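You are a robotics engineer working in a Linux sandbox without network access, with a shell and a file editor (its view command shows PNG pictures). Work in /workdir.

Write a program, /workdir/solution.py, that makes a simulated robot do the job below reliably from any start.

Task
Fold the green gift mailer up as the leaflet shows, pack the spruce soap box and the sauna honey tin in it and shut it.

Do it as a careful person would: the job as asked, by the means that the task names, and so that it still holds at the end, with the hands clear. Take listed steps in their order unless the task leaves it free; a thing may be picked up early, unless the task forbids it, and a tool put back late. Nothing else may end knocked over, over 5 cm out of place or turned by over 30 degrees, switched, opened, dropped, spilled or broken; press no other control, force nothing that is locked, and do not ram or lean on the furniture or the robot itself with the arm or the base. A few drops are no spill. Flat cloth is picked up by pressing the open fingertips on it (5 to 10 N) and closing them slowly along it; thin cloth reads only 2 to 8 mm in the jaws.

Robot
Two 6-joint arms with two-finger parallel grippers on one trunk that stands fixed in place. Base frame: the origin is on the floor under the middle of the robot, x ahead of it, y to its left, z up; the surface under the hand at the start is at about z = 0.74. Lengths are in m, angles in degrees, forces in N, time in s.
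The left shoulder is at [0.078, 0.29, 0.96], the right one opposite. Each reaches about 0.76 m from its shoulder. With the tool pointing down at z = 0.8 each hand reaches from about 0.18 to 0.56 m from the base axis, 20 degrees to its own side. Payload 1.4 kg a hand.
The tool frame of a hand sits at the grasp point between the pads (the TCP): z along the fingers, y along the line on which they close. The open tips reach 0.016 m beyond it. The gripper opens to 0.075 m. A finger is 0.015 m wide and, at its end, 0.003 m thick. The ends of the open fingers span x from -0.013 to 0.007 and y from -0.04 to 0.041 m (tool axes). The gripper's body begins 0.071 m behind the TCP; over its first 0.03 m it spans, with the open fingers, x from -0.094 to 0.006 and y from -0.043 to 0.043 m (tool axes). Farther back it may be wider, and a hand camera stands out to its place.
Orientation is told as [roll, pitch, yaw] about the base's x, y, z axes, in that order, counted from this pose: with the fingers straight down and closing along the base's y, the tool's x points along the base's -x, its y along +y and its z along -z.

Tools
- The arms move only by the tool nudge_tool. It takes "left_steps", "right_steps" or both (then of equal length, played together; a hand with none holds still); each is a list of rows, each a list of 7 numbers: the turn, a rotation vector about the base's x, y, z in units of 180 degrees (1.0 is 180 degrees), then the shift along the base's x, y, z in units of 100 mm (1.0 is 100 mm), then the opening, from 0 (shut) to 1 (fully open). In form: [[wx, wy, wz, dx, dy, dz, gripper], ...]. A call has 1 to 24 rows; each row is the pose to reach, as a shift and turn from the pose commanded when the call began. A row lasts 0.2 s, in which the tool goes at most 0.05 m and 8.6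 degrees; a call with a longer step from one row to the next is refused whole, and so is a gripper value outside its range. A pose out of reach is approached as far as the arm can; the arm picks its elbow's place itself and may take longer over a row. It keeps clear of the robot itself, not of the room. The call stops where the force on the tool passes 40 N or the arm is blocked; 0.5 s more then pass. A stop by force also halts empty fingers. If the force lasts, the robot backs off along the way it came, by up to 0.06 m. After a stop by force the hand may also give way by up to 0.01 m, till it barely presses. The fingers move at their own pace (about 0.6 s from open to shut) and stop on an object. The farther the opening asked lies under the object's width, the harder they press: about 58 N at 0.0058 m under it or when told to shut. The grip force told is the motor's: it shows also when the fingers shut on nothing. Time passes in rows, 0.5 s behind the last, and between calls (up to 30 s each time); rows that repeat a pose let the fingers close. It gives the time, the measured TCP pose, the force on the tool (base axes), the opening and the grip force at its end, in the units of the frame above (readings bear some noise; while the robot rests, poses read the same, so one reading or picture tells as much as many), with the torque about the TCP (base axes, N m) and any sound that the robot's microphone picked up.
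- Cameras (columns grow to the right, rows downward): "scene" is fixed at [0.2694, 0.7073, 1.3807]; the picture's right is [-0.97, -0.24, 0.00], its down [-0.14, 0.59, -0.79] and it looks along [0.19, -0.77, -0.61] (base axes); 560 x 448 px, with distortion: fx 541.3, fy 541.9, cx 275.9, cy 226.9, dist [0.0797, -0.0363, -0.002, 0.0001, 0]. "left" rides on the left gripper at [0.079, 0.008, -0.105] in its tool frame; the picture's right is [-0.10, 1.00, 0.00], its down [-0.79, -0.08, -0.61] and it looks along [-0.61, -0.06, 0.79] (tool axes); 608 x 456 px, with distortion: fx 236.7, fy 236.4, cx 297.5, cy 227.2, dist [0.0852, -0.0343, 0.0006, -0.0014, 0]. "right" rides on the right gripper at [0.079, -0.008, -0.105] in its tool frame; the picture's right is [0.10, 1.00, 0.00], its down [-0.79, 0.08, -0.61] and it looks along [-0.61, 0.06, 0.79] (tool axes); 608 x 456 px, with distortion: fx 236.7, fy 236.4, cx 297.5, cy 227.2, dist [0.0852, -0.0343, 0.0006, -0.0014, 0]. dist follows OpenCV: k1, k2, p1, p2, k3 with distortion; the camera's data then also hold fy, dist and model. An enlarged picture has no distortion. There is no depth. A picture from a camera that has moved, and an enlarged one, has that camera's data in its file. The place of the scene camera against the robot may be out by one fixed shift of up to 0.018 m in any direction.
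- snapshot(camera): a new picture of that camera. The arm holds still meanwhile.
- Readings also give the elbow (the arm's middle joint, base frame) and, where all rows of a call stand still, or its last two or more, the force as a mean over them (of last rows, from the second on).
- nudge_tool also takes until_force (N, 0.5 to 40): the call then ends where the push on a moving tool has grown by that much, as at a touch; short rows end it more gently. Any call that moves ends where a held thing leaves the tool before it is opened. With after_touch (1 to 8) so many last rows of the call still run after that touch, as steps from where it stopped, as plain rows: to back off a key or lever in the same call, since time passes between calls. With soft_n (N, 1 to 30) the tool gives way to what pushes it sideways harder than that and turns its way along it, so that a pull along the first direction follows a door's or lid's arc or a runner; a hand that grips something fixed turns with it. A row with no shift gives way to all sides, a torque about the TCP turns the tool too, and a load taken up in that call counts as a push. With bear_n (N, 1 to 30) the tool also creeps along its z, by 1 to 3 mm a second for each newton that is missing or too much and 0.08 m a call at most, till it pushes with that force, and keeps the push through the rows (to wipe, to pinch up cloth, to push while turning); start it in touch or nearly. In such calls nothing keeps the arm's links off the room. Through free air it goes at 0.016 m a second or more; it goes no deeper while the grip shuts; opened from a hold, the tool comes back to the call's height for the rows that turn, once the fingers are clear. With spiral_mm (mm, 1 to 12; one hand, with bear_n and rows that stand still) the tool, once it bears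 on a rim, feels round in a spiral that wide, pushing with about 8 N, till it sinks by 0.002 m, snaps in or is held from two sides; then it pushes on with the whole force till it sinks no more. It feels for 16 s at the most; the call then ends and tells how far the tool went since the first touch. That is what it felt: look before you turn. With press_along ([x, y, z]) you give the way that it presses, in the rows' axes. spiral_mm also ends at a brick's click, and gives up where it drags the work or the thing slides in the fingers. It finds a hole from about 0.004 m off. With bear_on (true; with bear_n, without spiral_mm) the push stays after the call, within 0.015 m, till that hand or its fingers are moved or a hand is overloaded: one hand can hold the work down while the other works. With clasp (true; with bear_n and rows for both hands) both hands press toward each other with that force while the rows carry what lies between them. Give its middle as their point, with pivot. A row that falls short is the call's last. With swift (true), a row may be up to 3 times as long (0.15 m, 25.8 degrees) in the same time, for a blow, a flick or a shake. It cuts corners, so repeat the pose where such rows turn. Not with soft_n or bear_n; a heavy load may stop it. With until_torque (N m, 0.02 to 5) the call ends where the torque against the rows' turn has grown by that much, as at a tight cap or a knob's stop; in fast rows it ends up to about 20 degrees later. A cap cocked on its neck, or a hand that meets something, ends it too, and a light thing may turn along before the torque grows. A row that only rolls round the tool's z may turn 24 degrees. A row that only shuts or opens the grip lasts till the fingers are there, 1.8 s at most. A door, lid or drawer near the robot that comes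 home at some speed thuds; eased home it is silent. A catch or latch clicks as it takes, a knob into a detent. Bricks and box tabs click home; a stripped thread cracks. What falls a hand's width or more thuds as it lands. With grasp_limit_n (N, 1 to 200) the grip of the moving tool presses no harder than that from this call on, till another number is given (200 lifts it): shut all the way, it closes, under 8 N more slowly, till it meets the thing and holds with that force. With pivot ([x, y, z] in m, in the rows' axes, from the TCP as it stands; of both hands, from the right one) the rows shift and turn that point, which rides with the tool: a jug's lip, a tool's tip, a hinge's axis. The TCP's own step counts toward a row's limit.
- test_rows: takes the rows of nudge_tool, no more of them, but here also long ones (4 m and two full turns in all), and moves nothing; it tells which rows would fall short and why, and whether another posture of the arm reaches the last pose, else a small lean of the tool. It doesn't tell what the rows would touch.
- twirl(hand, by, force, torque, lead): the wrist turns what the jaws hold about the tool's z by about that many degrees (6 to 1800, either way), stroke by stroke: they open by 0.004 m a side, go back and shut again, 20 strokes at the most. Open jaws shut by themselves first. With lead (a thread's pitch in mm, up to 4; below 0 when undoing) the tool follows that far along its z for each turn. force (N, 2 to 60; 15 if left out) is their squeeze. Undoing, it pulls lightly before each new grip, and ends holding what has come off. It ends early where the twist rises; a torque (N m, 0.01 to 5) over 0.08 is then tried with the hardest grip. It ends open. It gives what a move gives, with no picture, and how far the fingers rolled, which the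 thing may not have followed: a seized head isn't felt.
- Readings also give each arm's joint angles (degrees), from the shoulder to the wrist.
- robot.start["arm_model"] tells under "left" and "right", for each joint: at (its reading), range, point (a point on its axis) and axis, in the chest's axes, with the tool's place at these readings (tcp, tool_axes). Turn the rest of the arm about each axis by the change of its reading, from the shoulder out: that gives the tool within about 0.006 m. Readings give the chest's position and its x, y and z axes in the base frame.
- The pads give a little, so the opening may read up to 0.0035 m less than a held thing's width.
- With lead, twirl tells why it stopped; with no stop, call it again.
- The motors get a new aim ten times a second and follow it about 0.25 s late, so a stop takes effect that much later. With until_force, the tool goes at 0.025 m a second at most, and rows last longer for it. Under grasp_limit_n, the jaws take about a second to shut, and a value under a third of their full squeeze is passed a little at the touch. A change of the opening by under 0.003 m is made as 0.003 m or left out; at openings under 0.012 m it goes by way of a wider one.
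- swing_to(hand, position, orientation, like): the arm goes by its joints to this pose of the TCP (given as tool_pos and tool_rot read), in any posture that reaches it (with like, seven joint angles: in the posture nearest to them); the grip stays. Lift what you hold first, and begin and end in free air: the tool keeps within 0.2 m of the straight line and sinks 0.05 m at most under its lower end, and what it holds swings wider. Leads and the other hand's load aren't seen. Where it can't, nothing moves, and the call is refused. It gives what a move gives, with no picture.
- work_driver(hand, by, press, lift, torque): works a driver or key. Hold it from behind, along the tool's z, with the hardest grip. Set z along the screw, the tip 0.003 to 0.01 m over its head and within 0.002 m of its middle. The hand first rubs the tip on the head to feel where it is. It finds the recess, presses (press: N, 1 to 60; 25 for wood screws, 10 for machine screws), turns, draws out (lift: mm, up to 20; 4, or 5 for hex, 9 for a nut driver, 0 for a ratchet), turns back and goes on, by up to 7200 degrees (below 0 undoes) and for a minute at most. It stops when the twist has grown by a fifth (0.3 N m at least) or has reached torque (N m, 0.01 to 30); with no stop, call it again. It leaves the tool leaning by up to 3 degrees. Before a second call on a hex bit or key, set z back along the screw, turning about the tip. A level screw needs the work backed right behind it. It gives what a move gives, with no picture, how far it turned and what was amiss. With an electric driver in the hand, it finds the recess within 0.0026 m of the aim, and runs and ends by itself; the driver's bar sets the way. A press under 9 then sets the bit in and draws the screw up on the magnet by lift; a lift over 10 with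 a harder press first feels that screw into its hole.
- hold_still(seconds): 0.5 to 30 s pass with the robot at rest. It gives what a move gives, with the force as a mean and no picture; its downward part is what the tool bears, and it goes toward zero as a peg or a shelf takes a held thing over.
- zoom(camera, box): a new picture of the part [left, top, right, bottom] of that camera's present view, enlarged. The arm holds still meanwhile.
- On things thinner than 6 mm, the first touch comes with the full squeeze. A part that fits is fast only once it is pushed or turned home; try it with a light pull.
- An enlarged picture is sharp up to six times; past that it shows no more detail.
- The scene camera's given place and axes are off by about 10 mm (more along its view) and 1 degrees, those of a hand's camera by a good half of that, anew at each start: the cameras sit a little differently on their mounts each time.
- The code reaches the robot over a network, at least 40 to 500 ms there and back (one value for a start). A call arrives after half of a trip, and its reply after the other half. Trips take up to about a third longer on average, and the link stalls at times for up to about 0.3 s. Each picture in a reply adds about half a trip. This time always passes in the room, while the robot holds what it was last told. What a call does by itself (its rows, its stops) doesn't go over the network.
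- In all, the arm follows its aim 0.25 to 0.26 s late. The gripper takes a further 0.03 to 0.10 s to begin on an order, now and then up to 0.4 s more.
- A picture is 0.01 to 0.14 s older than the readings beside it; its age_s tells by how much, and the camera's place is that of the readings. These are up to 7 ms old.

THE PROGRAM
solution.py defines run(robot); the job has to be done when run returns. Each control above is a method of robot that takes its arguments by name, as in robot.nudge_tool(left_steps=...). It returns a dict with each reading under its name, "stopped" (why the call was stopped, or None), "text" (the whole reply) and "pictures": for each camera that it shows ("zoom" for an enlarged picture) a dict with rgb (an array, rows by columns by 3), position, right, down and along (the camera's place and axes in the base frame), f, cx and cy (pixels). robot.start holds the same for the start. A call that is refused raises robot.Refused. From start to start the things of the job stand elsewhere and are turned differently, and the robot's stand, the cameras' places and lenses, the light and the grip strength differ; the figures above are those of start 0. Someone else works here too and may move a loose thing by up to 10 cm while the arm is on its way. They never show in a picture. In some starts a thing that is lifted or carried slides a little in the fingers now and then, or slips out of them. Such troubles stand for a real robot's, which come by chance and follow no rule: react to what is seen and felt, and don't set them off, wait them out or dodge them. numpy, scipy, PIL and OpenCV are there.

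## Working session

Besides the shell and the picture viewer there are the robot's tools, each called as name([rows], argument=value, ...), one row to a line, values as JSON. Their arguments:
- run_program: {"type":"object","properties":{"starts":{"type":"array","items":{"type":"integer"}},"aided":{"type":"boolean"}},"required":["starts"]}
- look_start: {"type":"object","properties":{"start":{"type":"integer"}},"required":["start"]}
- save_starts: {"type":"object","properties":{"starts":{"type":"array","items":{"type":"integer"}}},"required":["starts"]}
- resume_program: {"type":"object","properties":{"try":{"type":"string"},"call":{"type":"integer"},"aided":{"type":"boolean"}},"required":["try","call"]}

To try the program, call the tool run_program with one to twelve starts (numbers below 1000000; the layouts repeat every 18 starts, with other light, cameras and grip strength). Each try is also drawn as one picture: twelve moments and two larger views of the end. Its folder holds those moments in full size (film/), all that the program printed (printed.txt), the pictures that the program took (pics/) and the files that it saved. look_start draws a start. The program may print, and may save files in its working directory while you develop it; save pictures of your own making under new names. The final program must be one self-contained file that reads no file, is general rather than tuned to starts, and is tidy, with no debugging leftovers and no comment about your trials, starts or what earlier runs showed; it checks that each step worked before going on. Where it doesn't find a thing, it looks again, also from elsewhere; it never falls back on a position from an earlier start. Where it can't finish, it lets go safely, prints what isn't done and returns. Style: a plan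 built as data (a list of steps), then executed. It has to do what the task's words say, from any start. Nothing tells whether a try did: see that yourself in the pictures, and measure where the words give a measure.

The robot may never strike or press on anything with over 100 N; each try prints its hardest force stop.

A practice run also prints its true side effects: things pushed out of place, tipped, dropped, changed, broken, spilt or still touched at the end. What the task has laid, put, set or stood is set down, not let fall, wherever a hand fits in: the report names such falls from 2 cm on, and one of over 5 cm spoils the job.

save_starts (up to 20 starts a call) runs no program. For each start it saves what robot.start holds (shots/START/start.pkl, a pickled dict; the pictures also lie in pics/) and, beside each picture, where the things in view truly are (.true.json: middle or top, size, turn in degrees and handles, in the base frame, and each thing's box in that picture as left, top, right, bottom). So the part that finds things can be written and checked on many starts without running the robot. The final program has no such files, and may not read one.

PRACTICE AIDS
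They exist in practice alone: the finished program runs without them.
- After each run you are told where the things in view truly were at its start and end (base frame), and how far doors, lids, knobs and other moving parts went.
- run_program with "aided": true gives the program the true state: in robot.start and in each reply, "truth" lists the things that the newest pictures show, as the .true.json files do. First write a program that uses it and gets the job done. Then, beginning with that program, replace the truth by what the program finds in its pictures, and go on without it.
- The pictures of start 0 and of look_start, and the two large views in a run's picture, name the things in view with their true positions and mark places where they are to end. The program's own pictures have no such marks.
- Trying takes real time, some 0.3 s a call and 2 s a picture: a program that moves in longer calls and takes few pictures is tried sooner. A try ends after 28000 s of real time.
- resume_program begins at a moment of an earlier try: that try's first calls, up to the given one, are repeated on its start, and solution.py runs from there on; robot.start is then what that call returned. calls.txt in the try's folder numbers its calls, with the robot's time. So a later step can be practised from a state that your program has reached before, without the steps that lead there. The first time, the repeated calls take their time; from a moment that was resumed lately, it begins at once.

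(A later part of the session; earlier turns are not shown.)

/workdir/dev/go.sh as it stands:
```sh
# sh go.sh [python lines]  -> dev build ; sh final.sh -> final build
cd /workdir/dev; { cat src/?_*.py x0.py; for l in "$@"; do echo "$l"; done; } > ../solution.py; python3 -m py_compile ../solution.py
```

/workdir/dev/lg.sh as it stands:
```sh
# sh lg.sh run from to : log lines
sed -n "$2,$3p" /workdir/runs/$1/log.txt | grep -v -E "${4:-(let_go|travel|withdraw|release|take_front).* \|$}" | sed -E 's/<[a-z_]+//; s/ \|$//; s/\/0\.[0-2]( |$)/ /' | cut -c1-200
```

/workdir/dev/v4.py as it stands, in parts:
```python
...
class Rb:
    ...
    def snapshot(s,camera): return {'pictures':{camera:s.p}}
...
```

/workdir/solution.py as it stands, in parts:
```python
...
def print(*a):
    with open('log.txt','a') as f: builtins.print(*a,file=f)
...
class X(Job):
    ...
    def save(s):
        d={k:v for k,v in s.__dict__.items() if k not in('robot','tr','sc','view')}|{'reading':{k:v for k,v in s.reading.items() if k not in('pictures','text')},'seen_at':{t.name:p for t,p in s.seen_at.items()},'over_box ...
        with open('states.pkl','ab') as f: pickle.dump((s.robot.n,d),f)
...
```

```bash
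cd /workdir/dev; grep -n "ckpt" ../runs/106_start89/log.txt | cut -c1-150; grep -n bench ../runs/106_start89/log.txt; n=$(grep -n "ckpt 11" ../runs/106_start89/log.txt | cut -d: -f1); sh lg.sh 106_start89 $n 999; sh go.sh "LAST=13" "X.scene=X.shot=lambda *a,**k:None" "TRIES=3"
```

```text
9:== ckpt 0 call 8 t=5.2 find the mailer and the tray | 384,-171,0,2,0
33:== ckpt 2 call 35 t=32.6 slide the blank there | 385,-193,1,-20,0
61:== ckpt 3 call 67 t=69.3 raise the front wall | B=26 F=46 lo=2 L=2 ro=0 389,-175,0,-23,0
77:== ckpt 4 call 84 t=94.7 fold the back wall up | B=92 F=35 lbe=-36 lo=-0 L=15 rbe=-36 ro=0 389,-175,0,-23,0
96:== ckpt 5 call 105 t=118.7 fold the front wall up | B=92 F=85 lbe=-36 lfe=-16 lo=-0 L=12 rbe=-36 rfe=-16 ro=0 399,-179,0,-25,0
115:== ckpt 7 call 125 t=142.8 turn the right back ear in | B=90 F=90 lbe=-36 lfe=-16 lo=-0 L=12 rbe=88 rfe=-16 ro=0 404,-204,1,-15,0
123:== ckpt 8 call 134 t=154.1 turn the right front ear in | B=90 F=90 lbe=-36 lfe=-16 lo=-0 L=12 rbe=88 rfe=86 ro=0 404,-204,1,-15,0
140:== ckpt 9 call 153 t=177.0 turn the left back ear in | B=75 F=90 lbe=83 lfe=-16 lo=-0 L=12 rbe=88 rfe=86 ro=0 407,-207,0,-16,0
148:== ckpt 10 call 162 t=188.3 turn the left front ear in | B=75 F=90 lbe=83 lfe=87 lo=-0 L=12 rbe=88 rfe=86 ro=0 407,-207,0,-16,0
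157:== ckpt 11 call 172 t=199.7 set the back wall square | B=86 F=90 lbe=83 lfe=87 lo=-0 L=9 rbe=88 rfe=86 ro=0 407,-207,0,-16,0
205:== ckpt 13 call 219 t=254.1 roll the left side over its ears | B=88 F=90 lbe=91 lfe=90 li=88 lo=90 lt=92 L=9 rbe=88 rfe=86 ro=0 407,-207,0,-16,0
10:bench 376,-180,-22 tray 423,125,156
97:bench 405,-195,-13 tray 423,125,156
158:bench 400,-210,-13 tray 423,125,156
== ckpt 11 call 172 t=199.7 set the back wall square | B=86 F=90 lbe=83 lfe=87 lo=-0 L=9 rbe=88 rfe=86 ro=0 407,-207,0,-16,0
bench 400,-210,-13 tray 423,125,156
174  look l 0.88 d2,0,2 W400,-199,-15
176 lift_inner l -28,229,14 e-1,1,0 F-3,2,1 g47 
177 touch_down l -29,227,0 e-2,2,-1 F-3,1,4 g47 
178 touch_down l -29,227,0 e-2,2,1 F2,1,7 g47/0.5
179 touch_down l -29,227,-1 e-2,2,1 F2,0,9 g47 
180 lift_edge l -29,213,0 e-2,-5,3 F0,9,6 g47/3.4
181 lift_edge l -31,214,-3 e-4,-5,1 F2,9,21 g47/2.9
182 lift_edge l -29,232,23 e-2,1,-2 F5,-2,-1 g47 | li=15
183  look l 0.90 d-4,0,-1 W400,-200,-16 lt=15/2 lo=-2/0
185 stand_outer l -17,236,14 e-2,3,-4 F-1,0,1 g0/38.7
186 settle l -17,228,9 e-2,0,-2 F5,1,-2 g0/39.0
187 settle l -14,228,10 e0,0,-2 F-1,0,-2 g0/39.1
188 stand_outer l -18,153,9 e-3,0,0 F-7,6,2 g0/38.6 | li=35 lo=12 lt=14
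189 stand_outer l -17,140,26 e-2,-2,2 F0,2,-2 g0/38.9 | li=22 lo=32 lt=8
190 stand_outer l -13,93,55 e2,2,1 F-4,4,1 g0/38.1 | lbe=90 lfe=90 li=16 lo=90 lt=3
191 roll_over l -30,89,55 e-2,-3,1 F2,5,-3 g0/38.5
192 roll_over l -32,93,55 e-4,0,1 F-4,8,0 g0/38.6
193 roll_over l -31,104,57 e-3,8,-9 F4,-2,-3 g15 | lo=83
194 roll_over l -28,92,72 e0,1,-1 F-3,4,2 g26 | lo=90 lt=7
195 roll_over l -29,88,70 e-1,0,0 F-4,7,6 g26 | li=26 lt=17
196 roll_over l -29,83,65 e-1,-3,-2 F-5,6,8 g26 | lbe=93 lfe=95 lt=58
197 roll_over l -27,76,63 e1,-6,0 F0,2,6 g26/1.6 | lbe=91 lfe=92 lt=69
198 roll_over l -25,73,60 e3,-6,0 F-3,1,5 g34/1.1 | lfe=90 li=29 lt=73
199 roll_over l -26,74,54 e2,-1,-3 F0,0,5 g34/0.6 | lt=92
200 roll_over l -27,67,51 e1,-1,-3 F0,1,3 g34 
201 roll_over l -27,63,45 e1,1,-1 F-5,6,5 g34/2.2 | li=34
202 roll_over l -24,70,35 e-2,4,-1 F-5,5,5 g25/2.4 | li=56 lt=96
   ! stopped in row 2 (left hand): the held thing left the tool; the commanded pose is now the measured one []
204 roll_over l -22,71,28 e-4,4,-1 F-2,2,5 g24/1.9 | li=60
205 roll_over l -22,74,25 e-7,3,2 F-6,6,8 g22/17.1 | lt=98
206 seat_tabs l -17,81,22 e-2,5,-2 F-5,5,-1 g25/1.4 | li=62
207 seat_tabs l -16,89,26 e-1,4,-4 F5,-2,-2 g9/54.4 | li=111 lt=69
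208 seat_tabs l -16,89,26 e-1,4,-4 F6,-5,-2 g9/13.6
209 seat_tabs l -18,89,23 e-3,4,-7 F-4,4,4 g9/13.5
210 seat_tabs l -19,88,20 e-4,3,-9 F-4,4,12 g9/14.3 | li=106 lt=74
   SOUND click, click
211 seat_tabs l -19,88,15 e-4,3,-11 F0,1,15 g9/11.4 | li=100 lt=80
212 seat_tabs l -17,88,12 e-2,3,-3 F1,0,-1 g30 | B=88
214 flatten_top l -21,88,69 e-1,2,-3 F2,-4,3 g3 
215 touch_down l -20,88,67 e0,2,0 F-6,4,4 g3 
216 touch_down l -21,88,67 e-1,2,3 F-4,2,7 g3 
217 touch_down l -21,88,66 e-1,2,5 F-3,0,10 g3/0.5
218 flatten_top l -22,87,62 e-2,0,1 F-5,2,19 g3/0.4 | li=88 lt=92
219 flatten_top l -34,86,83 e-2,0,-3 F1,-1,-2 g3 
== ckpt 13 call 219 t=254.1 roll the left side over its ears | B=88 F=90 lbe=91 lfe=90 li=88 lo=90 lt=92 L=9 rbe=88 rfe=86 ro=0 407,-207,0,-16,0
DONE
```

run_program(starts=[89], aided=true)

```text
start 89: the program ran to its end; ended at 296 s after 225 calls; force stops 0; side effects: gift box front is still touched; picture: runs/107_start89/film.png
truly, at the start (base frame, m): green gift mailer middle [0.384, -0.171, 0.741], turned -88.0 degrees; spruce soap box middle [0.391, 0.143, 0.753], turned -112.0 degrees; green gift mailer inside top [0.388, -0.171, 0.743], turned -88.0 degrees; sauna honey tin middle [0.474, 0.103, 0.753], turned -122.0 degrees; green gift mailer front wall middle [0.3, -0.174, 0.741], turned to 0.0 degrees (shut 90.0, open 0.0); green gift mailer right front ear middle [0.304, -0.283, 0.741], turned to -0.0 degrees (shut 90.0, open 0.0); green gift mailer right outer wall middle [0.388, -0.29, 0.741], turned to -0.0 degrees (shut 90.0, open 0.0); small order tray middle [0.431, 0.124, 0.745], turned -116.0 degrees; green gift mailer left inner wall middle [0.377, 0.015, 0.741], turned to 0.0 degrees (shut 90.0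, open 0.0); green gift mailer right wall top middle [0.389, -0.324, 0.741], turned to 0.0 degrees (shut 90.0, open 0.0); green gift mailer back wall middle [0.468, -0.168, 0.741], turned to -0.0 degrees (shut 90.0, open 0.0); green gift mailer left wall top middle [0.378, -0.018, 0.741], turned to 0.0 degrees (shut 90.0, open 0.0); green gift mailer left front ear middle [0.297, -0.065, 0.741], turned to -0.0 degrees (shut 90.0, open 0.0); green gift mailer right back ear middle [0.471, -0.277, 0.741], turned to 0.0 degrees (shut 90.0, open 0.0); green gift mailer right inner wall middle [0.39, -0.357, 0.741], turned to 0.0 degrees (shut 90.0, open 0.0); green gift mailer left outer wall middle [0.379, -0.052, 0.741], turned to -0.0 degrees (shut 90.0, open 0.0)
truly, at the end (base frame, m): green gift mailer middle [0.41, -0.214, 0.742], turned -104.0 degrees; spruce soap box middle [0.391, 0.143, 0.753], turned -112.0 degrees; sauna honey tin middle [0.474, 0.103, 0.753], turned -122.0 degrees; green gift mailer front wall middle [0.356, -0.201, 0.772], turned to 88.2 degrees (shut 90.0, open 0.0); green gift mailer right front ear middle [0.359, -0.291, 0.771], turned to 85.4 degrees (shut 90.0, open 0.0); green gift mailer left wall top middle [0.43, -0.132, 0.803], turned to 86.9 degrees (shut 90.0, open 0.0); green gift mailer left front ear middle [0.399, -0.124, 0.771], turned to 89.5 degrees (shut 90.0, open 0.0); green gift mailer left inner wall middle [0.429, -0.135, 0.773], turned to 93.3 degrees (shut 90.0, open 0.0); green gift mailer left outer wall middle [0.43, -0.128, 0.772], turned to 89.6 degrees (shut 90.0, open 0.0); green gift mailer left back ear middle [0.46, -0.139, 0.771], turned to 89.5 degrees (shut 90.0, open 0.0); green gift mailer right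 back ear middle [0.419, -0.307, 0.771], turned to 82.9 degrees (shut 90.0, open 0.0); green gift mailer left lid wing middle [0.491, -0.132, 0.855], turned to -1.4 degrees (shut 90.0, open 0.0); green gift mailer right outer wall middle [0.381, -0.33, 0.742], turned to 0.1 degrees (shut 90.0, open 0.0); green gift mailer back wall middle [0.463, -0.227, 0.772], turned to 88.0 degrees (shut 90.0, open 0.0); green gift mailer right wall top middle [0.374, -0.363, 0.742], turned to -0.2 degrees (shut 90.0, open 0.0); green gift mailer lid middle [0.467, -0.228, 0.855], turned to -1.1 degrees (shut 90.0, open 0.0)
truly, parts that move: green gift mailer front wall turns from 90 (shut) to 0 (open) degrees: 0 at the start, 0 to 152.7 on the way, 88.2 at the end; green gift mailer right front ear turns from 90 (shut) to 0 (open) degrees: -0 at the start, -35.3 to 167 on the way, 85.4 at the end; green gift mailer right outer wall turns from 90 (shut) to 0 (open) degrees: -0 at the start, -0 to 2.3 on the way, 0.1 at the end; green gift mailer left inner wall turns from 90 (shut) to 0 (open) degrees: 0 at the start, 0 to 111.7 on the way, 93.3 at the end; green gift mailer right wall top turns from 90 (shut) to 0 (open) degrees: 0 at the start, -0.2 to 0.2 on the way, -0.2 at the end; green gift mailer back wall turns from 90 (shut) to 0 (open) degrees: -0 at the start, -0 to 161.1 on the way, 88 at the end; green gift mailer left wall top turns from 90 (shut) to 0 (open) degrees: 0 at the start, -0.2 to 99.1 on the way, 86.9 at the end; green gift mailer left front ear turns from 90 (shut) to 0 (open) degrees: -0 at the start, -35.3 to 167.2 on the way, 89.5 at the end
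```

```bash
cd /workdir; sed -n 150,260p runs/105_start89/calls.txt | awk '{printf "%s:%s:%s  ", $1,$2,substr($4,1,4)} END{print ""}'; ls runs/105_start89/pics | grep png | tr '\n' ' '; cd dev;  n=$(grep -n "ckpt 11" ../runs/107_start89/log.txt | cut -d: -f1); sh lg.sh 107_start89 $n 999; grep -n Trouble ../runs/107_start89/log.txt
```

```text
150:205.2:nudg  151:206.2:nudg  152:207.0:nudg  153:207.7:nudg  154:208.5:nudg  155:209.4:nudg  156:211.0:nudg  157:211.8:nudg  158:215.8:nudg  159:215.9:snap  160:217.8:nudg  161:218.8:nudg  162:221.2:nudg  163:222.3:nudg  164:223.9:nudg  165:224.7:nudg  166:225.5:nudg  167:227.0:nudg  168:228.0:nudg  169:229.0:nudg  170:230.6:nudg  171:231.9:nudg  172:232.9:nudg  173:233.9:nudg  174:234.7:nudg  175:235.5:nudg  176:236.8:nudg  177:238.3:nudg  178:239.1:nudg  179:240.6:nudg  180:241.6:nudg  181:243.2:nudg  182:244.8:nudg  183:245.8:nudg  184:247.5:nudg  185:248.9:nudg  186:249.9:nudg  187:250.9:nudg  188:251.9:nudg  189:252.8:nudg  190:254.4:nudg  191:255.4:nudg  192:257.2:nudg  193:258.6:nudg  194:259.6:nudg  195:260.8:nudg  196:261.8:nudg  197:262.7:nudg  198:264.3:nudg  199:265.3:nudg  200:267.1:nudg  201:268.5:nudg  202:269.5:nudg  203:270.5:nudg  204:271.4:nudg  205:272.4:nudg  206:273.8:nudg  207:274.7:nudg  208:276.1:nudg  209:277.9:nudg  210:279.2:nudg  211:281.9:nudg  212:282.6:nudg  213:284.3:nudg  214:285.3:nudg  215:285.4:snap  216:286.6:nudg  217:288.2:nudg  218:289.0:nudg  219:291.8:nudg  220:291.8:snap  221:294.0:nudg  222:294.8:nudg  223:295.6:nudg  224:298.0:nudg  225:299.2:nudg  226:300.8:nudg  227:301.6:nudg  228:302.4:nudg  229:303.4:nudg  230:304.4:nudg  231:305.7:nudg  232:307.3:nudg  233:308.3:nudg  234:309.4:nudg  235:310.3:nudg  236:311.5:nudg  237:312.4:nudg  238:313.6:nudg  239:315.1:nudg  240:316.1:nudg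  241:317.1:nudg  242:318.7:nudg  243:319.7:nudg  244:321.5:nudg  245:322.8:nudg  246:324.3:nudg  247:325.3:nudg  248:326.3:nudg  249:327.3:nudg  250:328.9:nudg  251:329.9:nudg  252:331.8:nudg  253:333.1:nudg  254:334.1:nudg  255:335.1:nudg  256:336.1:nudg  257:337.1:nudg  258:338.7:nudg  259:339.7:nudg  260:341.4:nudg  
000_left.png 000_right.png 000_scene.png 001_right.png 002_left.png 004_right.png 005_left.png 008_right.png 009_left.png 012_left.png 017_right.png 030_right.png 031_left.png 035_right.png 037_right.png 043_left.png 053_left.png 064_right.png 068_right.png 070_left.png 085_right.png 087_right.png 096_left.png 107_left.png 113_left.png 121_right.png 127_right.png 129_right.png 135_right.png 141_right.png 148_left.png 153_left.png 156_left.png 161_left.png 164_left.png 170_left.png 176_left.png 187_left.png 248_right.png 254_left.png 310_right.png 316_left.png 376_right.png 381_left.png 437_right.png 442_left.png 499_right.png 504_left.png == ckpt 11 call 166 t=224.1 set the back wall square | B=88 F=90 lbe=83 lfe=84 lo=0 lw=-2 L=-0 rbe=84 rfe=87 ro=0 417,-195,2,-10,1
bench 400,-210,-13 tray 423,125,156
168 hold_front r -51,-36,29 e4,2,1 F3,0,-1 g2/54.8 | M(410,-213,1,-13,0)
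169 hold_front r -54,-39,26 e1,-1,-2 F1,2,19 g2/55.1
171  look l 0.89 d1,-1,1 W401,-208,-13
172 lift_inner l -27,228,15 e0,0,1 F-5,2,0 g46 
173 touch_down l -27,226,2 e0,1,1 F0,0,2 g46 
174 touch_down l -26,225,0 e1,0,1 F-1,1,2 g46 
175 touch_down l -27,225,-1 e0,0,1 F-3,2,5 g46 
176 touch_down l -27,225,-2 e0,0,2 F-2,1,7 g46 
177 touch_down l -27,225,-2 e0,0,3 F-1,1,8 g46 
178 lift_edge l -28,214,-1 e-1,-5,5 F-5,10,8 g46/3.8
179 lift_edge l -29,214,-3 e-2,-4,3 F3,9,21 g46/3.0
180 lift_edge l -29,233,24 e-2,2,-1 F5,-2,-1 g46 | li=12 lt=3
181  look l 0.88 d-3,1,0 W402,-209,-13 lt=13/3 lo=-1/0
182 lift_inner l -27,225,16 e0,1,1 F-4,2,0 g46 
183 touch_down l -28,222,0 e-1,1,0 F-3,3,1 g46 
184 touch_down l -26,222,0 e1,0,1 F0,1,1 g46 
185 touch_down l -26,222,-1 e1,0,1 F2,-1,4 g46 
186 touch_down l -27,221,-2 e0,0,2 F2,1,10 g46 
187 lift_edge l -27,211,-1 e0,-3,4 F-2,11,5 g46/4.0
188 lift_edge l -29,211,-4 e-2,-3,1 F-1,12,21 g46/3.5
189 lift_edge l -27,229,9 e0,0,-3 F4,-3,-2 g46 | li=14 lt=6
190  look l 0.97 d-1,0,1 W402,-209,-13 lt=21/6 lo=-2/1
191 stand_outer l -17,236,14 e-2,3,-4 F0,0,1 g0/38.2 | li=12
192 settle l -18,229,8 e-3,1,-2 F1,0,-1 g0/38.7
193 settle l -13,227,10 e0,0,-2 F-2,-1,0 g0/38.1
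194 stand_outer l -17,152,11 e-2,-2,1 F-4,5,2 g0/38.3 | li=31 lo=14 lt=16
195 stand_outer l -16,140,26 e-1,-2,2 F0,2,-2 g0/38.1 | li=20 lo=32 lt=10
196 stand_outer l -15,95,54 e0,3,-1 F-4,4,2 g0/38.2 | B=85 lbe=89 lfe=89 li=15 lo=88 lt=6
197 roll_over l -30,90,54 e-2,-2,0 F7,0,-2 g0/37.6 | lo=90
198 roll_over l -32,92,55 e-4,-1,1 F-2,7,-1 g0/38.0
199 roll_over l -31,100,60 e-3,5,-6 F4,-1,-2 g15 | lo=86
200 roll_over l -31,94,67 e-3,3,-6 F-2,3,-3 g26 | lo=90
201 roll_over l -31,93,74 e-3,2,-4 F5,0,-1 g26 
202 roll_over l -31,88,71 e-3,0,0 F-6,8,6 g26 | li=22 lt=18
203 roll_over l -31,83,66 e-3,-2,-2 F-2,6,9 g26 | lbe=93 lfe=94 lt=56
204 roll_over l -29,76,64 e-1,-6,-1 F-3,3,6 g26/1.3 | lfe=92 lt=71
205 roll_over l -26,76,58 e2,-3,-3 F2,-1,5 g34/0.8 | lbe=89 lfe=89 li=26 lo=86 lt=88
206 roll_over l -26,75,55 e2,0,-4 F-4,2,5 g34/1.2 | li=29 lt=92
207 roll_over l -27,68,51 e1,0,-3 F-4,2,3 g34/0.3 | li=27 lo=90 lt=95
208 roll_over l -26,62,46 e2,0,-1 F-4,6,5 g34/1.4 | li=31
209 roll_over l -23,70,36 e-1,4,0 F-2,3,11 g22/27.1 | li=60 lt=99
210 roll_over l -21,71,29 e-3,4,0 F-3,3,5 g23/2.6
211 roll_over l -21,73,25 e-6,2,1 F-7,6,8 g21/14.7 | li=63
212 seat_tabs l -18,80,23 e-3,3,-1 F-6,7,-1 g25/6.6
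213 seat_tabs l -17,88,26 e-2,3,-4 F5,-4,-2 g8/54.6 | li=112 lt=68
214 seat_tabs l -17,88,26 e-2,3,-4 F-5,4,-6 g9/13.7
215 seat_tabs l -19,88,23 e-4,3,-7 F2,-1,5 g9/14.1
216 seat_tabs l -19,88,20 e-4,3,-9 F1,-1,15 g9/15.2 | li=103 lt=77
   SOUND click, click
217 seat_tabs l -20,88,16 e-5,3,-10 F-2,1,15 g9/11.8 | li=101 lt=80
218 seat_tabs l -16,86,14 e-1,1,-2 F0,0,-2 g30 | B=88
220 flatten_top l -18,88,73 e2,2,1 F0,1,2 g3 
221 touch_down l -19,88,67 e1,2,0 F-2,2,2 g3 
222 touch_down l -19,87,65 e1,1,1 F-1,0,2 g3 
223 touch_down l -19,87,64 e1,1,3 F1,-3,9 g3/0.6
224 flatten_top l -21,86,60 e-1,0,-1 F-2,0,18 g3/0.3 | li=94 lt=87
225 flatten_top l -33,86,84 e-1,0,-2 F4,-4,0 g3 
== ckpt 13 call 225 t=296.4 roll the left side over its ears | B=88 F=90 lbe=89 lfe=89 li=94 lo=90 lt=87 lw=-2 L=-0 rbe=84 rfe=87 ro=0 410,-213,1,-13,0
DONE
160:Trouble in the step "set the back wall square": the back wall leans back.
```

```bash
cd /workdir; cat > dev/peek.py <<'E'
from PIL import Image
def run(robot):
    r=robot.start
    print({k:r[k] for k in r if k.startswith('left') and 'joint' not in k and 'elbow' not in k}, r.get('stopped'))
    for c in ('right','left'):
        s=robot.snapshot(camera=c)
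        Image.fromarray(s['pictures'][c]['rgb']).save(c+'_peek.png')
        print([(t['name'][18:],t.get('now'),t['centre']) for t in s.get('truth',[]) if 'left' in t['name'] or t['name'].endswith('mailer') or 'back wall' in t['name'] or 'front wall' in t['name']])
E
cp dev/peek.py solution.py; python3 - <<'E'
from PIL import Image
d='/workdir/runs/105_start89/pics/'
n=['170_left','176_left','187_left','248_right','254_left','316_left']
im=Image.new('RGB',(608*3,456*2))
for i,k in enumerate(n): im.paste(Image.open(d+k+'.png'),(608*(i%3),456*(i//3)))
im.save('/workdir/v/m.png')
E
```

```text
(no output)
```

View /workdir/v/m.png

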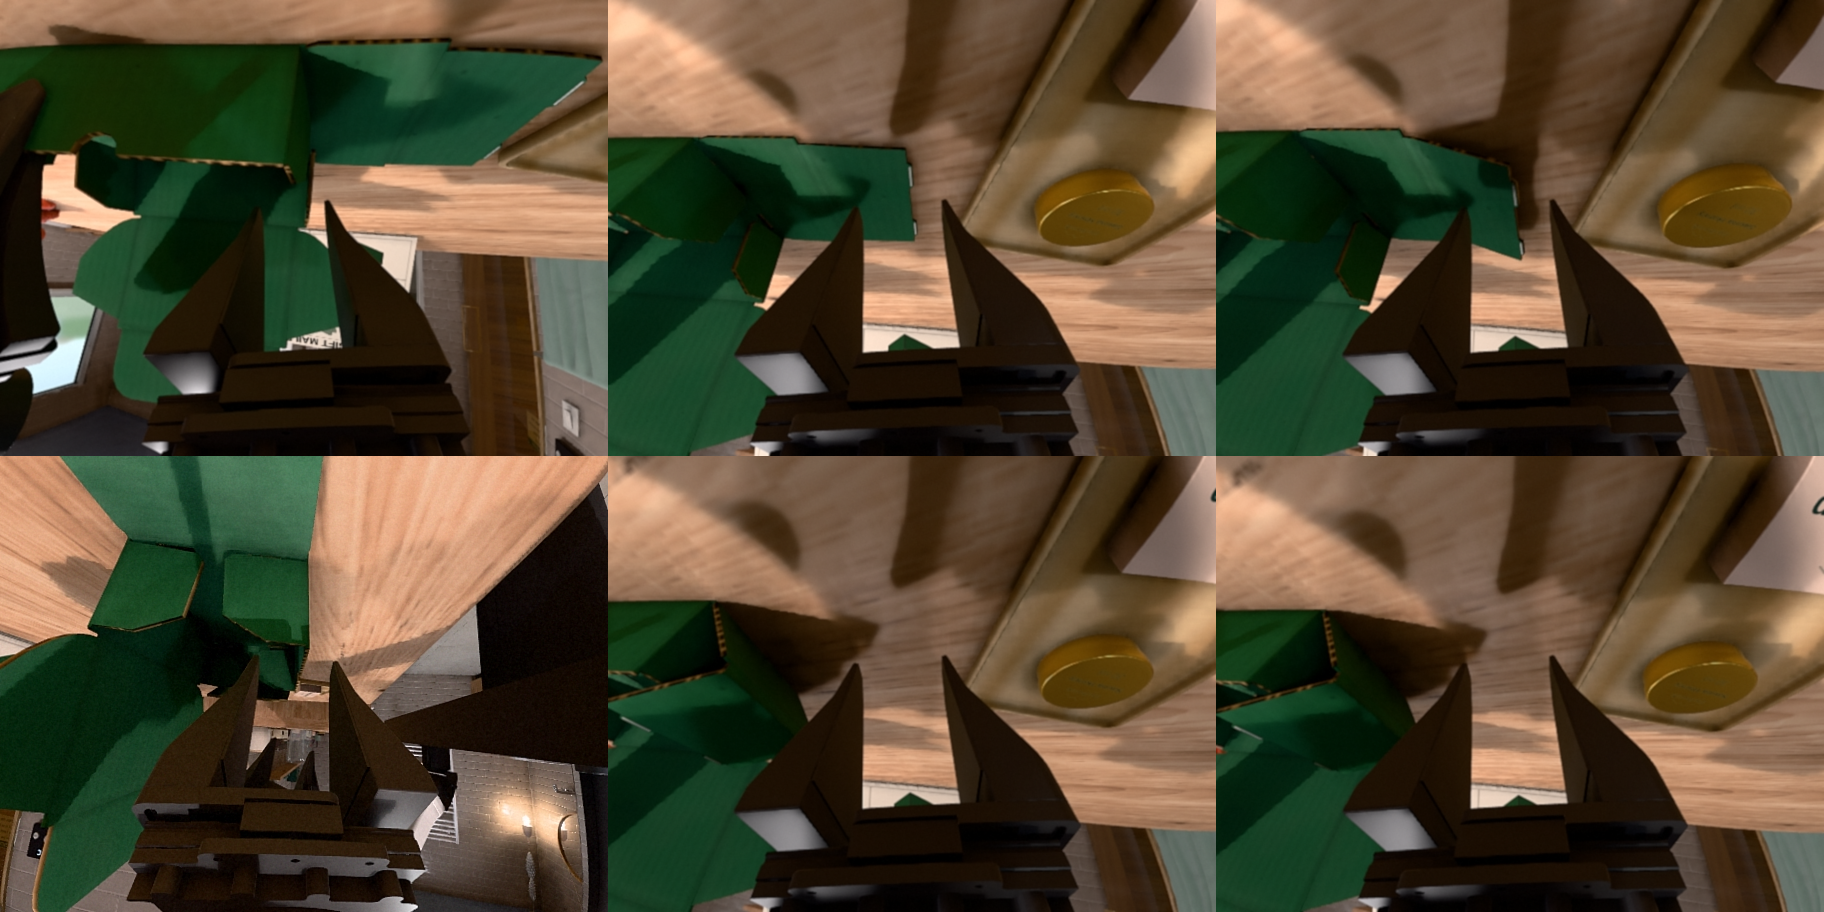

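resume_program(try="105_start89", call=172, aided=true)

```text
start 89: the program ran to its end; ended at 234 s after 2 calls; force stops 0; side effects: gift box front is still touched; gift box left inner is still touched; picture: runs/108_start89/film.png
truly, at the start (base frame, m): green gift mailer middle [0.384, -0.171, 0.741], turned -88.0 degrees; spruce soap box middle [0.391, 0.143, 0.753], turned -112.0 degrees; green gift mailer inside top [0.388, -0.171, 0.743], turned -88.0 degrees; sauna honey tin middle [0.474, 0.103, 0.753], turned -122.0 degrees; green gift mailer front wall middle [0.3, -0.174, 0.741], turned to 0.0 degrees (shut 90.0, open 0.0); green gift mailer right front ear middle [0.304, -0.283, 0.741], turned to -0.0 degrees (shut 90.0, open 0.0); green gift mailer right outer wall middle [0.388, -0.29, 0.741], turned to -0.0 degrees (shut 90.0, open 0.0); small order tray middle [0.431, 0.124, 0.745], turned -116.0 degrees; green gift mailer left inner wall middle [0.377, 0.015, 0.741], turned to 0.0 degrees (shut 90.0, open 0.0); green gift mailer right wall top middle [0.389, -0.324, 0.741], turned to 0.0 degrees (shut 90.0, open 0.0); green gift mailer back wall middle [0.468, -0.168, 0.741], turned to -0.0 degrees (shut 90.0, open 0.0); green gift mailer left wall top middle [0.378, -0.018, 0.741], turned to 0.0 degrees (shut 90.0, open 0.0); green gift mailer left front ear middle [0.297, -0.065, 0.741], turned to -0.0 degrees (shut 90.0, open 0.0); green gift mailer right back ear middle [0.471, -0.277, 0.741], turned to 0.0 degrees (shut 90.0, open 0.0); green gift mailer right inner wall middle [0.39, -0.357, 0.741], turned to 0.0 degrees (shut 90.0, open 0.0); green gift mailer left outer wall middle [0.379, -0.052,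 0.741], turned to -0.0 degrees (shut 90.0, open 0.0)
truly, at the end (base frame, m): green gift mailer middle [0.408, -0.215, 0.741], turned -103.0 degrees; sauna honey tin middle [0.474, 0.103, 0.753], turned -122.0 degrees; green gift mailer left wall top middle [0.428, -0.133, 0.804], turned to 67.5 degrees (shut 90.0, open 0.0); green gift mailer left front ear middle [0.397, -0.127, 0.771], turned to 96.3 degrees (shut 90.0, open 0.0); green gift mailer left outer wall middle [0.428, -0.129, 0.772], turned to 90.7 degrees (shut 90.0, open 0.0); green gift mailer right front ear middle [0.358, -0.292, 0.771], turned to 84.9 degrees (shut 90.0, open 0.0); green gift mailer front wall middle [0.355, -0.202, 0.772], turned to 88.7 degrees (shut 90.0, open 0.0); green gift mailer left inner wall middle [0.42, -0.165, 0.804], turned to 23.7 degrees (shut 90.0, open 0.0); green gift mailer left back ear middle [0.463, -0.144, 0.775], turned to 97.4 degrees (shut 90.0, open 0.0); green gift mailer right outer wall middle [0.38, -0.33, 0.742], turned to 0.4 degrees (shut 90.0, open 0.0); green gift mailer right back ear middle [0.424, -0.309, 0.775], turned to 81.9 degrees (shut 90.0, open 0.0); green gift mailer left lid wing middle [0.501, -0.135, 0.854], turned to -1.4 degrees (shut 90.0, open 0.0); green gift mailer right wall top middle [0.372, -0.363, 0.742], turned to -0.2 degrees (shut 90.0, open 0.0); green gift mailer back wall middle [0.467, -0.229, 0.771], turned to 77.1 degrees (shut 90.0, open 0.0); green gift mailer lid middle [0.478, -0.231, 0.853], turned to 8.4 degrees (shut 90.0, open 0.0); green gift mailer right inner wall middle [0.365, -0.396, 0.742], turned to 0.2 degrees (shut 90.0, open 0.0)
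truly, parts that move: green gift mailer front wall turns from 90 (shut) to 0 (open) degrees: 0 at the start, 0 to 153.2 on the way, 88.7 at the end; green gift mailer right front ear turns from 90 (shut) to 0 (open) degrees: -0 at the start, -37.4 to 165.8 on the way, 84.9 at the end; green gift mailer right outer wall turns from 90 (shut) to 0 (open) degrees: -0 at the start, -0 to 2.4 on the way, 0.4 at the end; green gift mailer left inner wall turns from 90 (shut) to 0 (open) degrees: 0 at the start, 0 to 24.5 on the way, 23.7 at the end; green gift mailer right wall top turns from 90 (shut) to 0 (open) degrees: 0 at the start, -0.3 to 0.7 on the way, -0.2 at the end; green gift mailer back wall turns from 90 (shut) to 0 (open) degrees: -0 at the start, -0 to 158.9 on the way, 77.1 at the end; green gift mailer left wall top turns from 90 (shut) to 0 (open) degrees: 0 at the start, -0.3 to 67.5 on the way, 67.5 at the end; green gift mailer left front ear turns from 90 (shut) to 0 (open) degrees: -0 at the start, -37.4 to 168.8 on the way, 96.3 at the end
{'left_tool_pos': [0.3964, -0.1296, 0.8189], 'left_tool_rot': [-43.0, -16.6, -1.0], 'left_ft_force': [0.3, 5.8, 9.3], 'left_ft_torque': [-0.07, 0.1, -0.12], 'left_grip_width': 0.026, 'left_grip_force': 0.4} None
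[('', None, [0.408, -0.215, 0.741]), ('left wall top', 65.3, [0.428, -0.133, 0.804]), ('left front ear', 96.3, [0.397, -0.127, 0.771]), ('left outer wall', 90.7, [0.428, -0.129, 0.772]), ('front wall', 88.7, [0.355, -0.202, 0.772]), ('left inner wall', 23.1, [0.42, -0.165, 0.806]), ('left back ear', 96.7, [0.464, -0.143, 0.775]), ('left lid wing', -1.4, [0.502, -0.135, 0.853]), ('back wall', 76.9, [0.467, -0.229, 0.771])]
[('', None, [0.408, -0.215, 0.741]), ('left wall top', 67.3, [0.428, -0.133, 0.804]), ('left front ear', 96.3, [0.397, -0.127, 0.771]), ('left outer wall', 90.7, [0.428, -0.129, 0.772]), ('front wall', 88.7, [0.355, -0.202, 0.772]), ('left inner wall', 23.7, [0.42, -0.165, 0.804]), ('left back ear', 97.4, [0.463, -0.144, 0.775]), ('left lid wing', -1.4, [0.501, -0.135, 0.854]), ('back wall', 77.1, [0.467, -0.229, 0.771])]
```

```bash
cd /workdir/dev; for r in 107_start89 106_start89; do a=$(grep -n "ckpt 10" ../runs/$r/log.txt | cut -d: -f1); b=$(grep -n "ckpt 11" ../runs/$r/log.txt | cut -d: -f1); sh lg.sh $r $a $b xxx; done; for r in ../runs/10[24]_*; do echo $(basename $r) $(grep "ckpt 10" $r/log.txt | grep -o ' B=[0-9]*') $(sed -n '/ckpt 10/,/ckpt 11/p' $r/log.txt | grep -o 'B=[0-9]*/[0-9]*' | tr '\n' ' ') $(grep "ckpt 11" $r/log.txt | grep -o ' B=[0-9]*') $(grep "ckpt 11" $r/log.txt | awk '{print $NF}') then $(sed -n '/ckpt 11/,/ckpt 13/p' $r/log.txt | grep -v ckpt | grep -E 'stand_outer|roll_over' | grep -o ' B=[0-9]*' | tr '\n' ' '); done; cat src/h_plan.py
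```

```text
== ckpt 10 call 140 t=187.6 turn the left front ear in | B=73 F=90 lbe=83 lfe=88 lo=0 L=2 rbe=84 rfe=87 ro=0 410,-198,2,-13,1
141 travel l 19,95,90 e3,0,0 F2,0,0 g36 
142  look l 0.74 d0,0,0 W405,-197,-13 B=70/71
143 square_back l 37,86,39 e3,-1,1 F-2,1,1 g36 | B=70
144 square_back l 28,93,36 e-5,6,-3 F1,-3,4 g4/54.8 | lbe=88 M(414,-198,0,-13,0)
145 square_back l 13,102,31 e-7,15,5 F-5,2,22 g3/54.6 | B=75 F=93 lbe=82 lfe=84 M(417,-195,5,-11,5)
146 square_back l 21,86,29 e0,0,1 F-4,3,1 g36 | F=88 M(417,-196,1,-11,0)
147 withdraw l -17,94,72 e0,-1,-2 F4,-2,-1 g36 
148  look l 0.83 d-2,-5,0 W410,-194,-10 B=73/74
Trouble in the step "set the back wall square": the back wall leans back.
149 let_go l -21,93,71 e0,0,-2 F3,-2,-2 g44 
150 withdraw l -73,104,140 e3,-2,-2 F3,-2,0 g44 | L=-0
151 release r -67,-38,28 e-7,0,-1 F2,-1,-2 g40 | F=85
152 withdraw r -68,-99,95 e3,-1,0 F-1,0,-1 g40 
153 travel l -17,179,134 e3,-1,-1 F-7,3,-2 g70 
154 travel r -57,-77,74 e-2,1,0 F-1,-1,1 g40 
155  look r 1.01 d3,-2,0 W409,-193,-12 B=72/74
156 take_front r -63,-39,29 e-8,-1,-1 F0,1,1 g40 
157 take_front r -55,-39,28 e0,-1,-2 F-3,0,4 g2/55.4 | F=90 M(416,-199,0,-13,0)
158 hold_front r -57,-40,25 e-2,-2,-3 F-2,-2,28 g2/55.3
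159 travel l 15,96,90 e1,0,1 F0,0,2 g36 
160  look l 0.78 d0,4,0 W410,-195,-12 B=72/74
161 square_back l 36,87,39 e4,0,1 F-6,4,0 g36 | B=71
162 square_back l 36,91,38 e4,4,0 F-1,-1,6 g4/54.4 | lbe=88 lw=-2
163 square_back l 15,95,27 e-4,9,1 F1,-6,8 g4/54.9 | B=93 M(417,-195,2,-10,1)
164 square_back l 20,86,28 e-1,-1,1 F-4,3,1 g36 | B=88 lbe=83
165 withdraw l -16,93,71 e1,-1,-3 F4,-2,-1 g36 
166  look l 0.88 d4,-5,-1 W410,-191,-10 B=86/88
== ckpt 11 call 166 t=224.1 set the back wall square | B=88 F=90 lbe=83 lfe=84 lo=0 lw=-2 L=-0 rbe=84 rfe=87 ro=0 417,-195,2,-10,1
== ckpt 10 call 162 t=188.3 turn the left front ear in | B=75 F=90 lbe=83 lfe=87 lo=-0 L=12 rbe=88 rfe=86 ro=0 407,-207,0,-16,0
163 travel l 7,95,85 e0,0,0 F-1,0,1 g36 
164  look l 0.68 d1,1,0 W401,-202,-15 B=76/75
166 square_back l 32,86,38 e2,-1,1 F-5,5,0 g36 | B=70 L=9
167 square_back l 30,89,36 e0,3,0 F-6,1,2 g4/55.4 | lbe=88
168 square_back l 16,92,26 e-3,5,0 F-2,-5,8 g4/54.6 | B=90
169 square_back l 20,85,28 e-1,-1,0 F0,-1,1 g36 | B=86 lbe=83
170 withdraw l -16,93,74 e1,-2,0 F3,-3,-1 g36 
171  look l 0.90 d-1,-3,0 W403,-200,-15 B=85/86
== ckpt 11 call 172 t=199.7 set the back wall square | B=86 F=90 lbe=83 lfe=87 lo=-0 L=9 rbe=88 rfe=86 ro=0 407,-207,0,-16,0
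102_start62 B=76 B=73/76 B=87/90 B=90 413,-99,1,-13,0 then B=88
102_start63 B=73 B=70/73 B=86/90 B=90 406,-157,1,-12,0 then B=88
102_start64 B=72 B=67/72 B=83/87 B=87 414,-134,1,-13,0 then B=80 B=82
102_start65 B=73 B=71/73 B=87/89 B=89 405,-111,1,-14,0 then B=85
102_start66 B=74 B=71/74 B=87/89 B=89 414,-100,1,-13,0 then B=86
102_start67 B=73 B=70/71 B=86/88 B=88 404,-122,2,-12,1 then B=86
102_start68 B=73 B=70/73 B=85/89 B=89 410,-107,1,-13,0 then B=87
102_start69 B=66 B=63/66 B=82/85 B=85 408,-94,1,-11,0 then B=82 B=84
102_start70 B=75 B=73/75 B=85/88 B=88 427,-92,1,-10,0 then
104_start71 B=71 B=68/70 B=72/74 B=72/75 B=72/74 B=84/88 B=88 418,-196,1,-12,0 then B=85
104_start72 B=75 B=73/75 B=87/91 B=93 409,-108,1,-13,0 then B=90 B=88
104_start73 B=71 B=68/70 B=80/84 B=84 419,-171,1,-10,0 then B=81
104_start74 B=75 B=77/75 B=85/85 B=85 398,-160,1,-14,1 then
104_start75 B=72 B=69/71 B=85/88 B=88 404,-155,0,-16,0 then B=83 B=85
104_start76 B=72 B=70/72 B=83/87 B=87 426,-168,1,-11,0 then
104_start77 B=72 B=70/72 B=86/89 B=89 391,-96,1,-12,0 then B=87 B=83 B=85
104_start78 B=74 B=71/74 B=86/89 B=89 411,-102,1,-12,0 then B=86
104_start79 B=72 B=69/72 B=83/86 B=86 409,-90,0,-10,0 then B=84
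104_start80 B=74 B=71/74 B=87/90 B=90 412,-96,1,-13,0 then B=87
104_start81 B=71 B=69/71 B=83/86 B=86 406,-164,1,-11,0 then
104_start82 B=69 B=66/69 B=83/86 B=86 415,-130,1,-14,0 then B=81 B=83


# ---------------------------------------------------------------- the plan
PLAN = [
    ('find the mailer and the tray', Job.survey),
    ('choose a place for folding the walls', Job.choose_bench, (376, -105, -22)),
    ('slide the blank there', Job.slide_blank),
    ('raise the front wall', Job.raise_front),
    ('fold the back wall up', Job.fold_back),
    ('fold the front wall up', Job.fold_front),
    ('choose a place for folding the ears', Job.choose_bench, (405, -105, -13)),
    ('turn the right back ear in', Job.fold_ear, RIGHT, 'back'),
    ('turn the right front ear in', Job.fold_ear, RIGHT, 'front'),
    ('turn the left back ear in', Job.fold_ear, LEFT, 'back'),
    ('turn the left front ear in', Job.fold_ear, LEFT, 'front'),
    ('set the back wall square', Job.square_back),
    ('choose a place for rolling the left side', Job.choose_bench, (400, -105, -13), (-42, 246, 0), (-12, 246, 0)),
    ('roll the left side over its ears', Job.roll_side, LEFT),
    ('choose a place for packing', Job.choose_bench, (396, -95, -9)),
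    ('roll the right side over its ears', Job.roll_side, RIGHT),
    ('pack the spruce soap box', Job.pack, SOAP, 12, -35),
    ('pack the sauna honey tin', Job.pack, TIN, -2, 31),
    ('choose a place for shutting the lid', Job.choose_bench, (386, -70, -8)),
    ('fold the right wing of the lid', Job.fold_wing, RIGHT),
    ('fold the left wing of the lid', Job.fold_wing, LEFT),
    ('fold the tuck flap', Job.bend_tuck),
    ('shut the lid', Job.shut),
]
TRIES = 6


def attempt(job, what, step, *arguments):
    """Does one step of the plan, again after a trouble; tells whether it worked."""
    for _ in range(TRIES):
        try:
            step(job, *arguments)
            return True
        except (Trouble, job.robot.Refused) as trouble:
            print(f'Trouble in the step "{what}": {trouble}.')
            job.let_go()
    return False


def run(robot):
    job = Job(robot)
    for number, step in enumerate(PLAN):
        if not attempt(job, *step):
            for hand in NAME:
                job.park(hand, 230)
            print('Not done: ' + '; '.join(what for what, *_ in PLAN[number:]) + '.')
            return
    print('The mailer is folded, packed and shut.')
```

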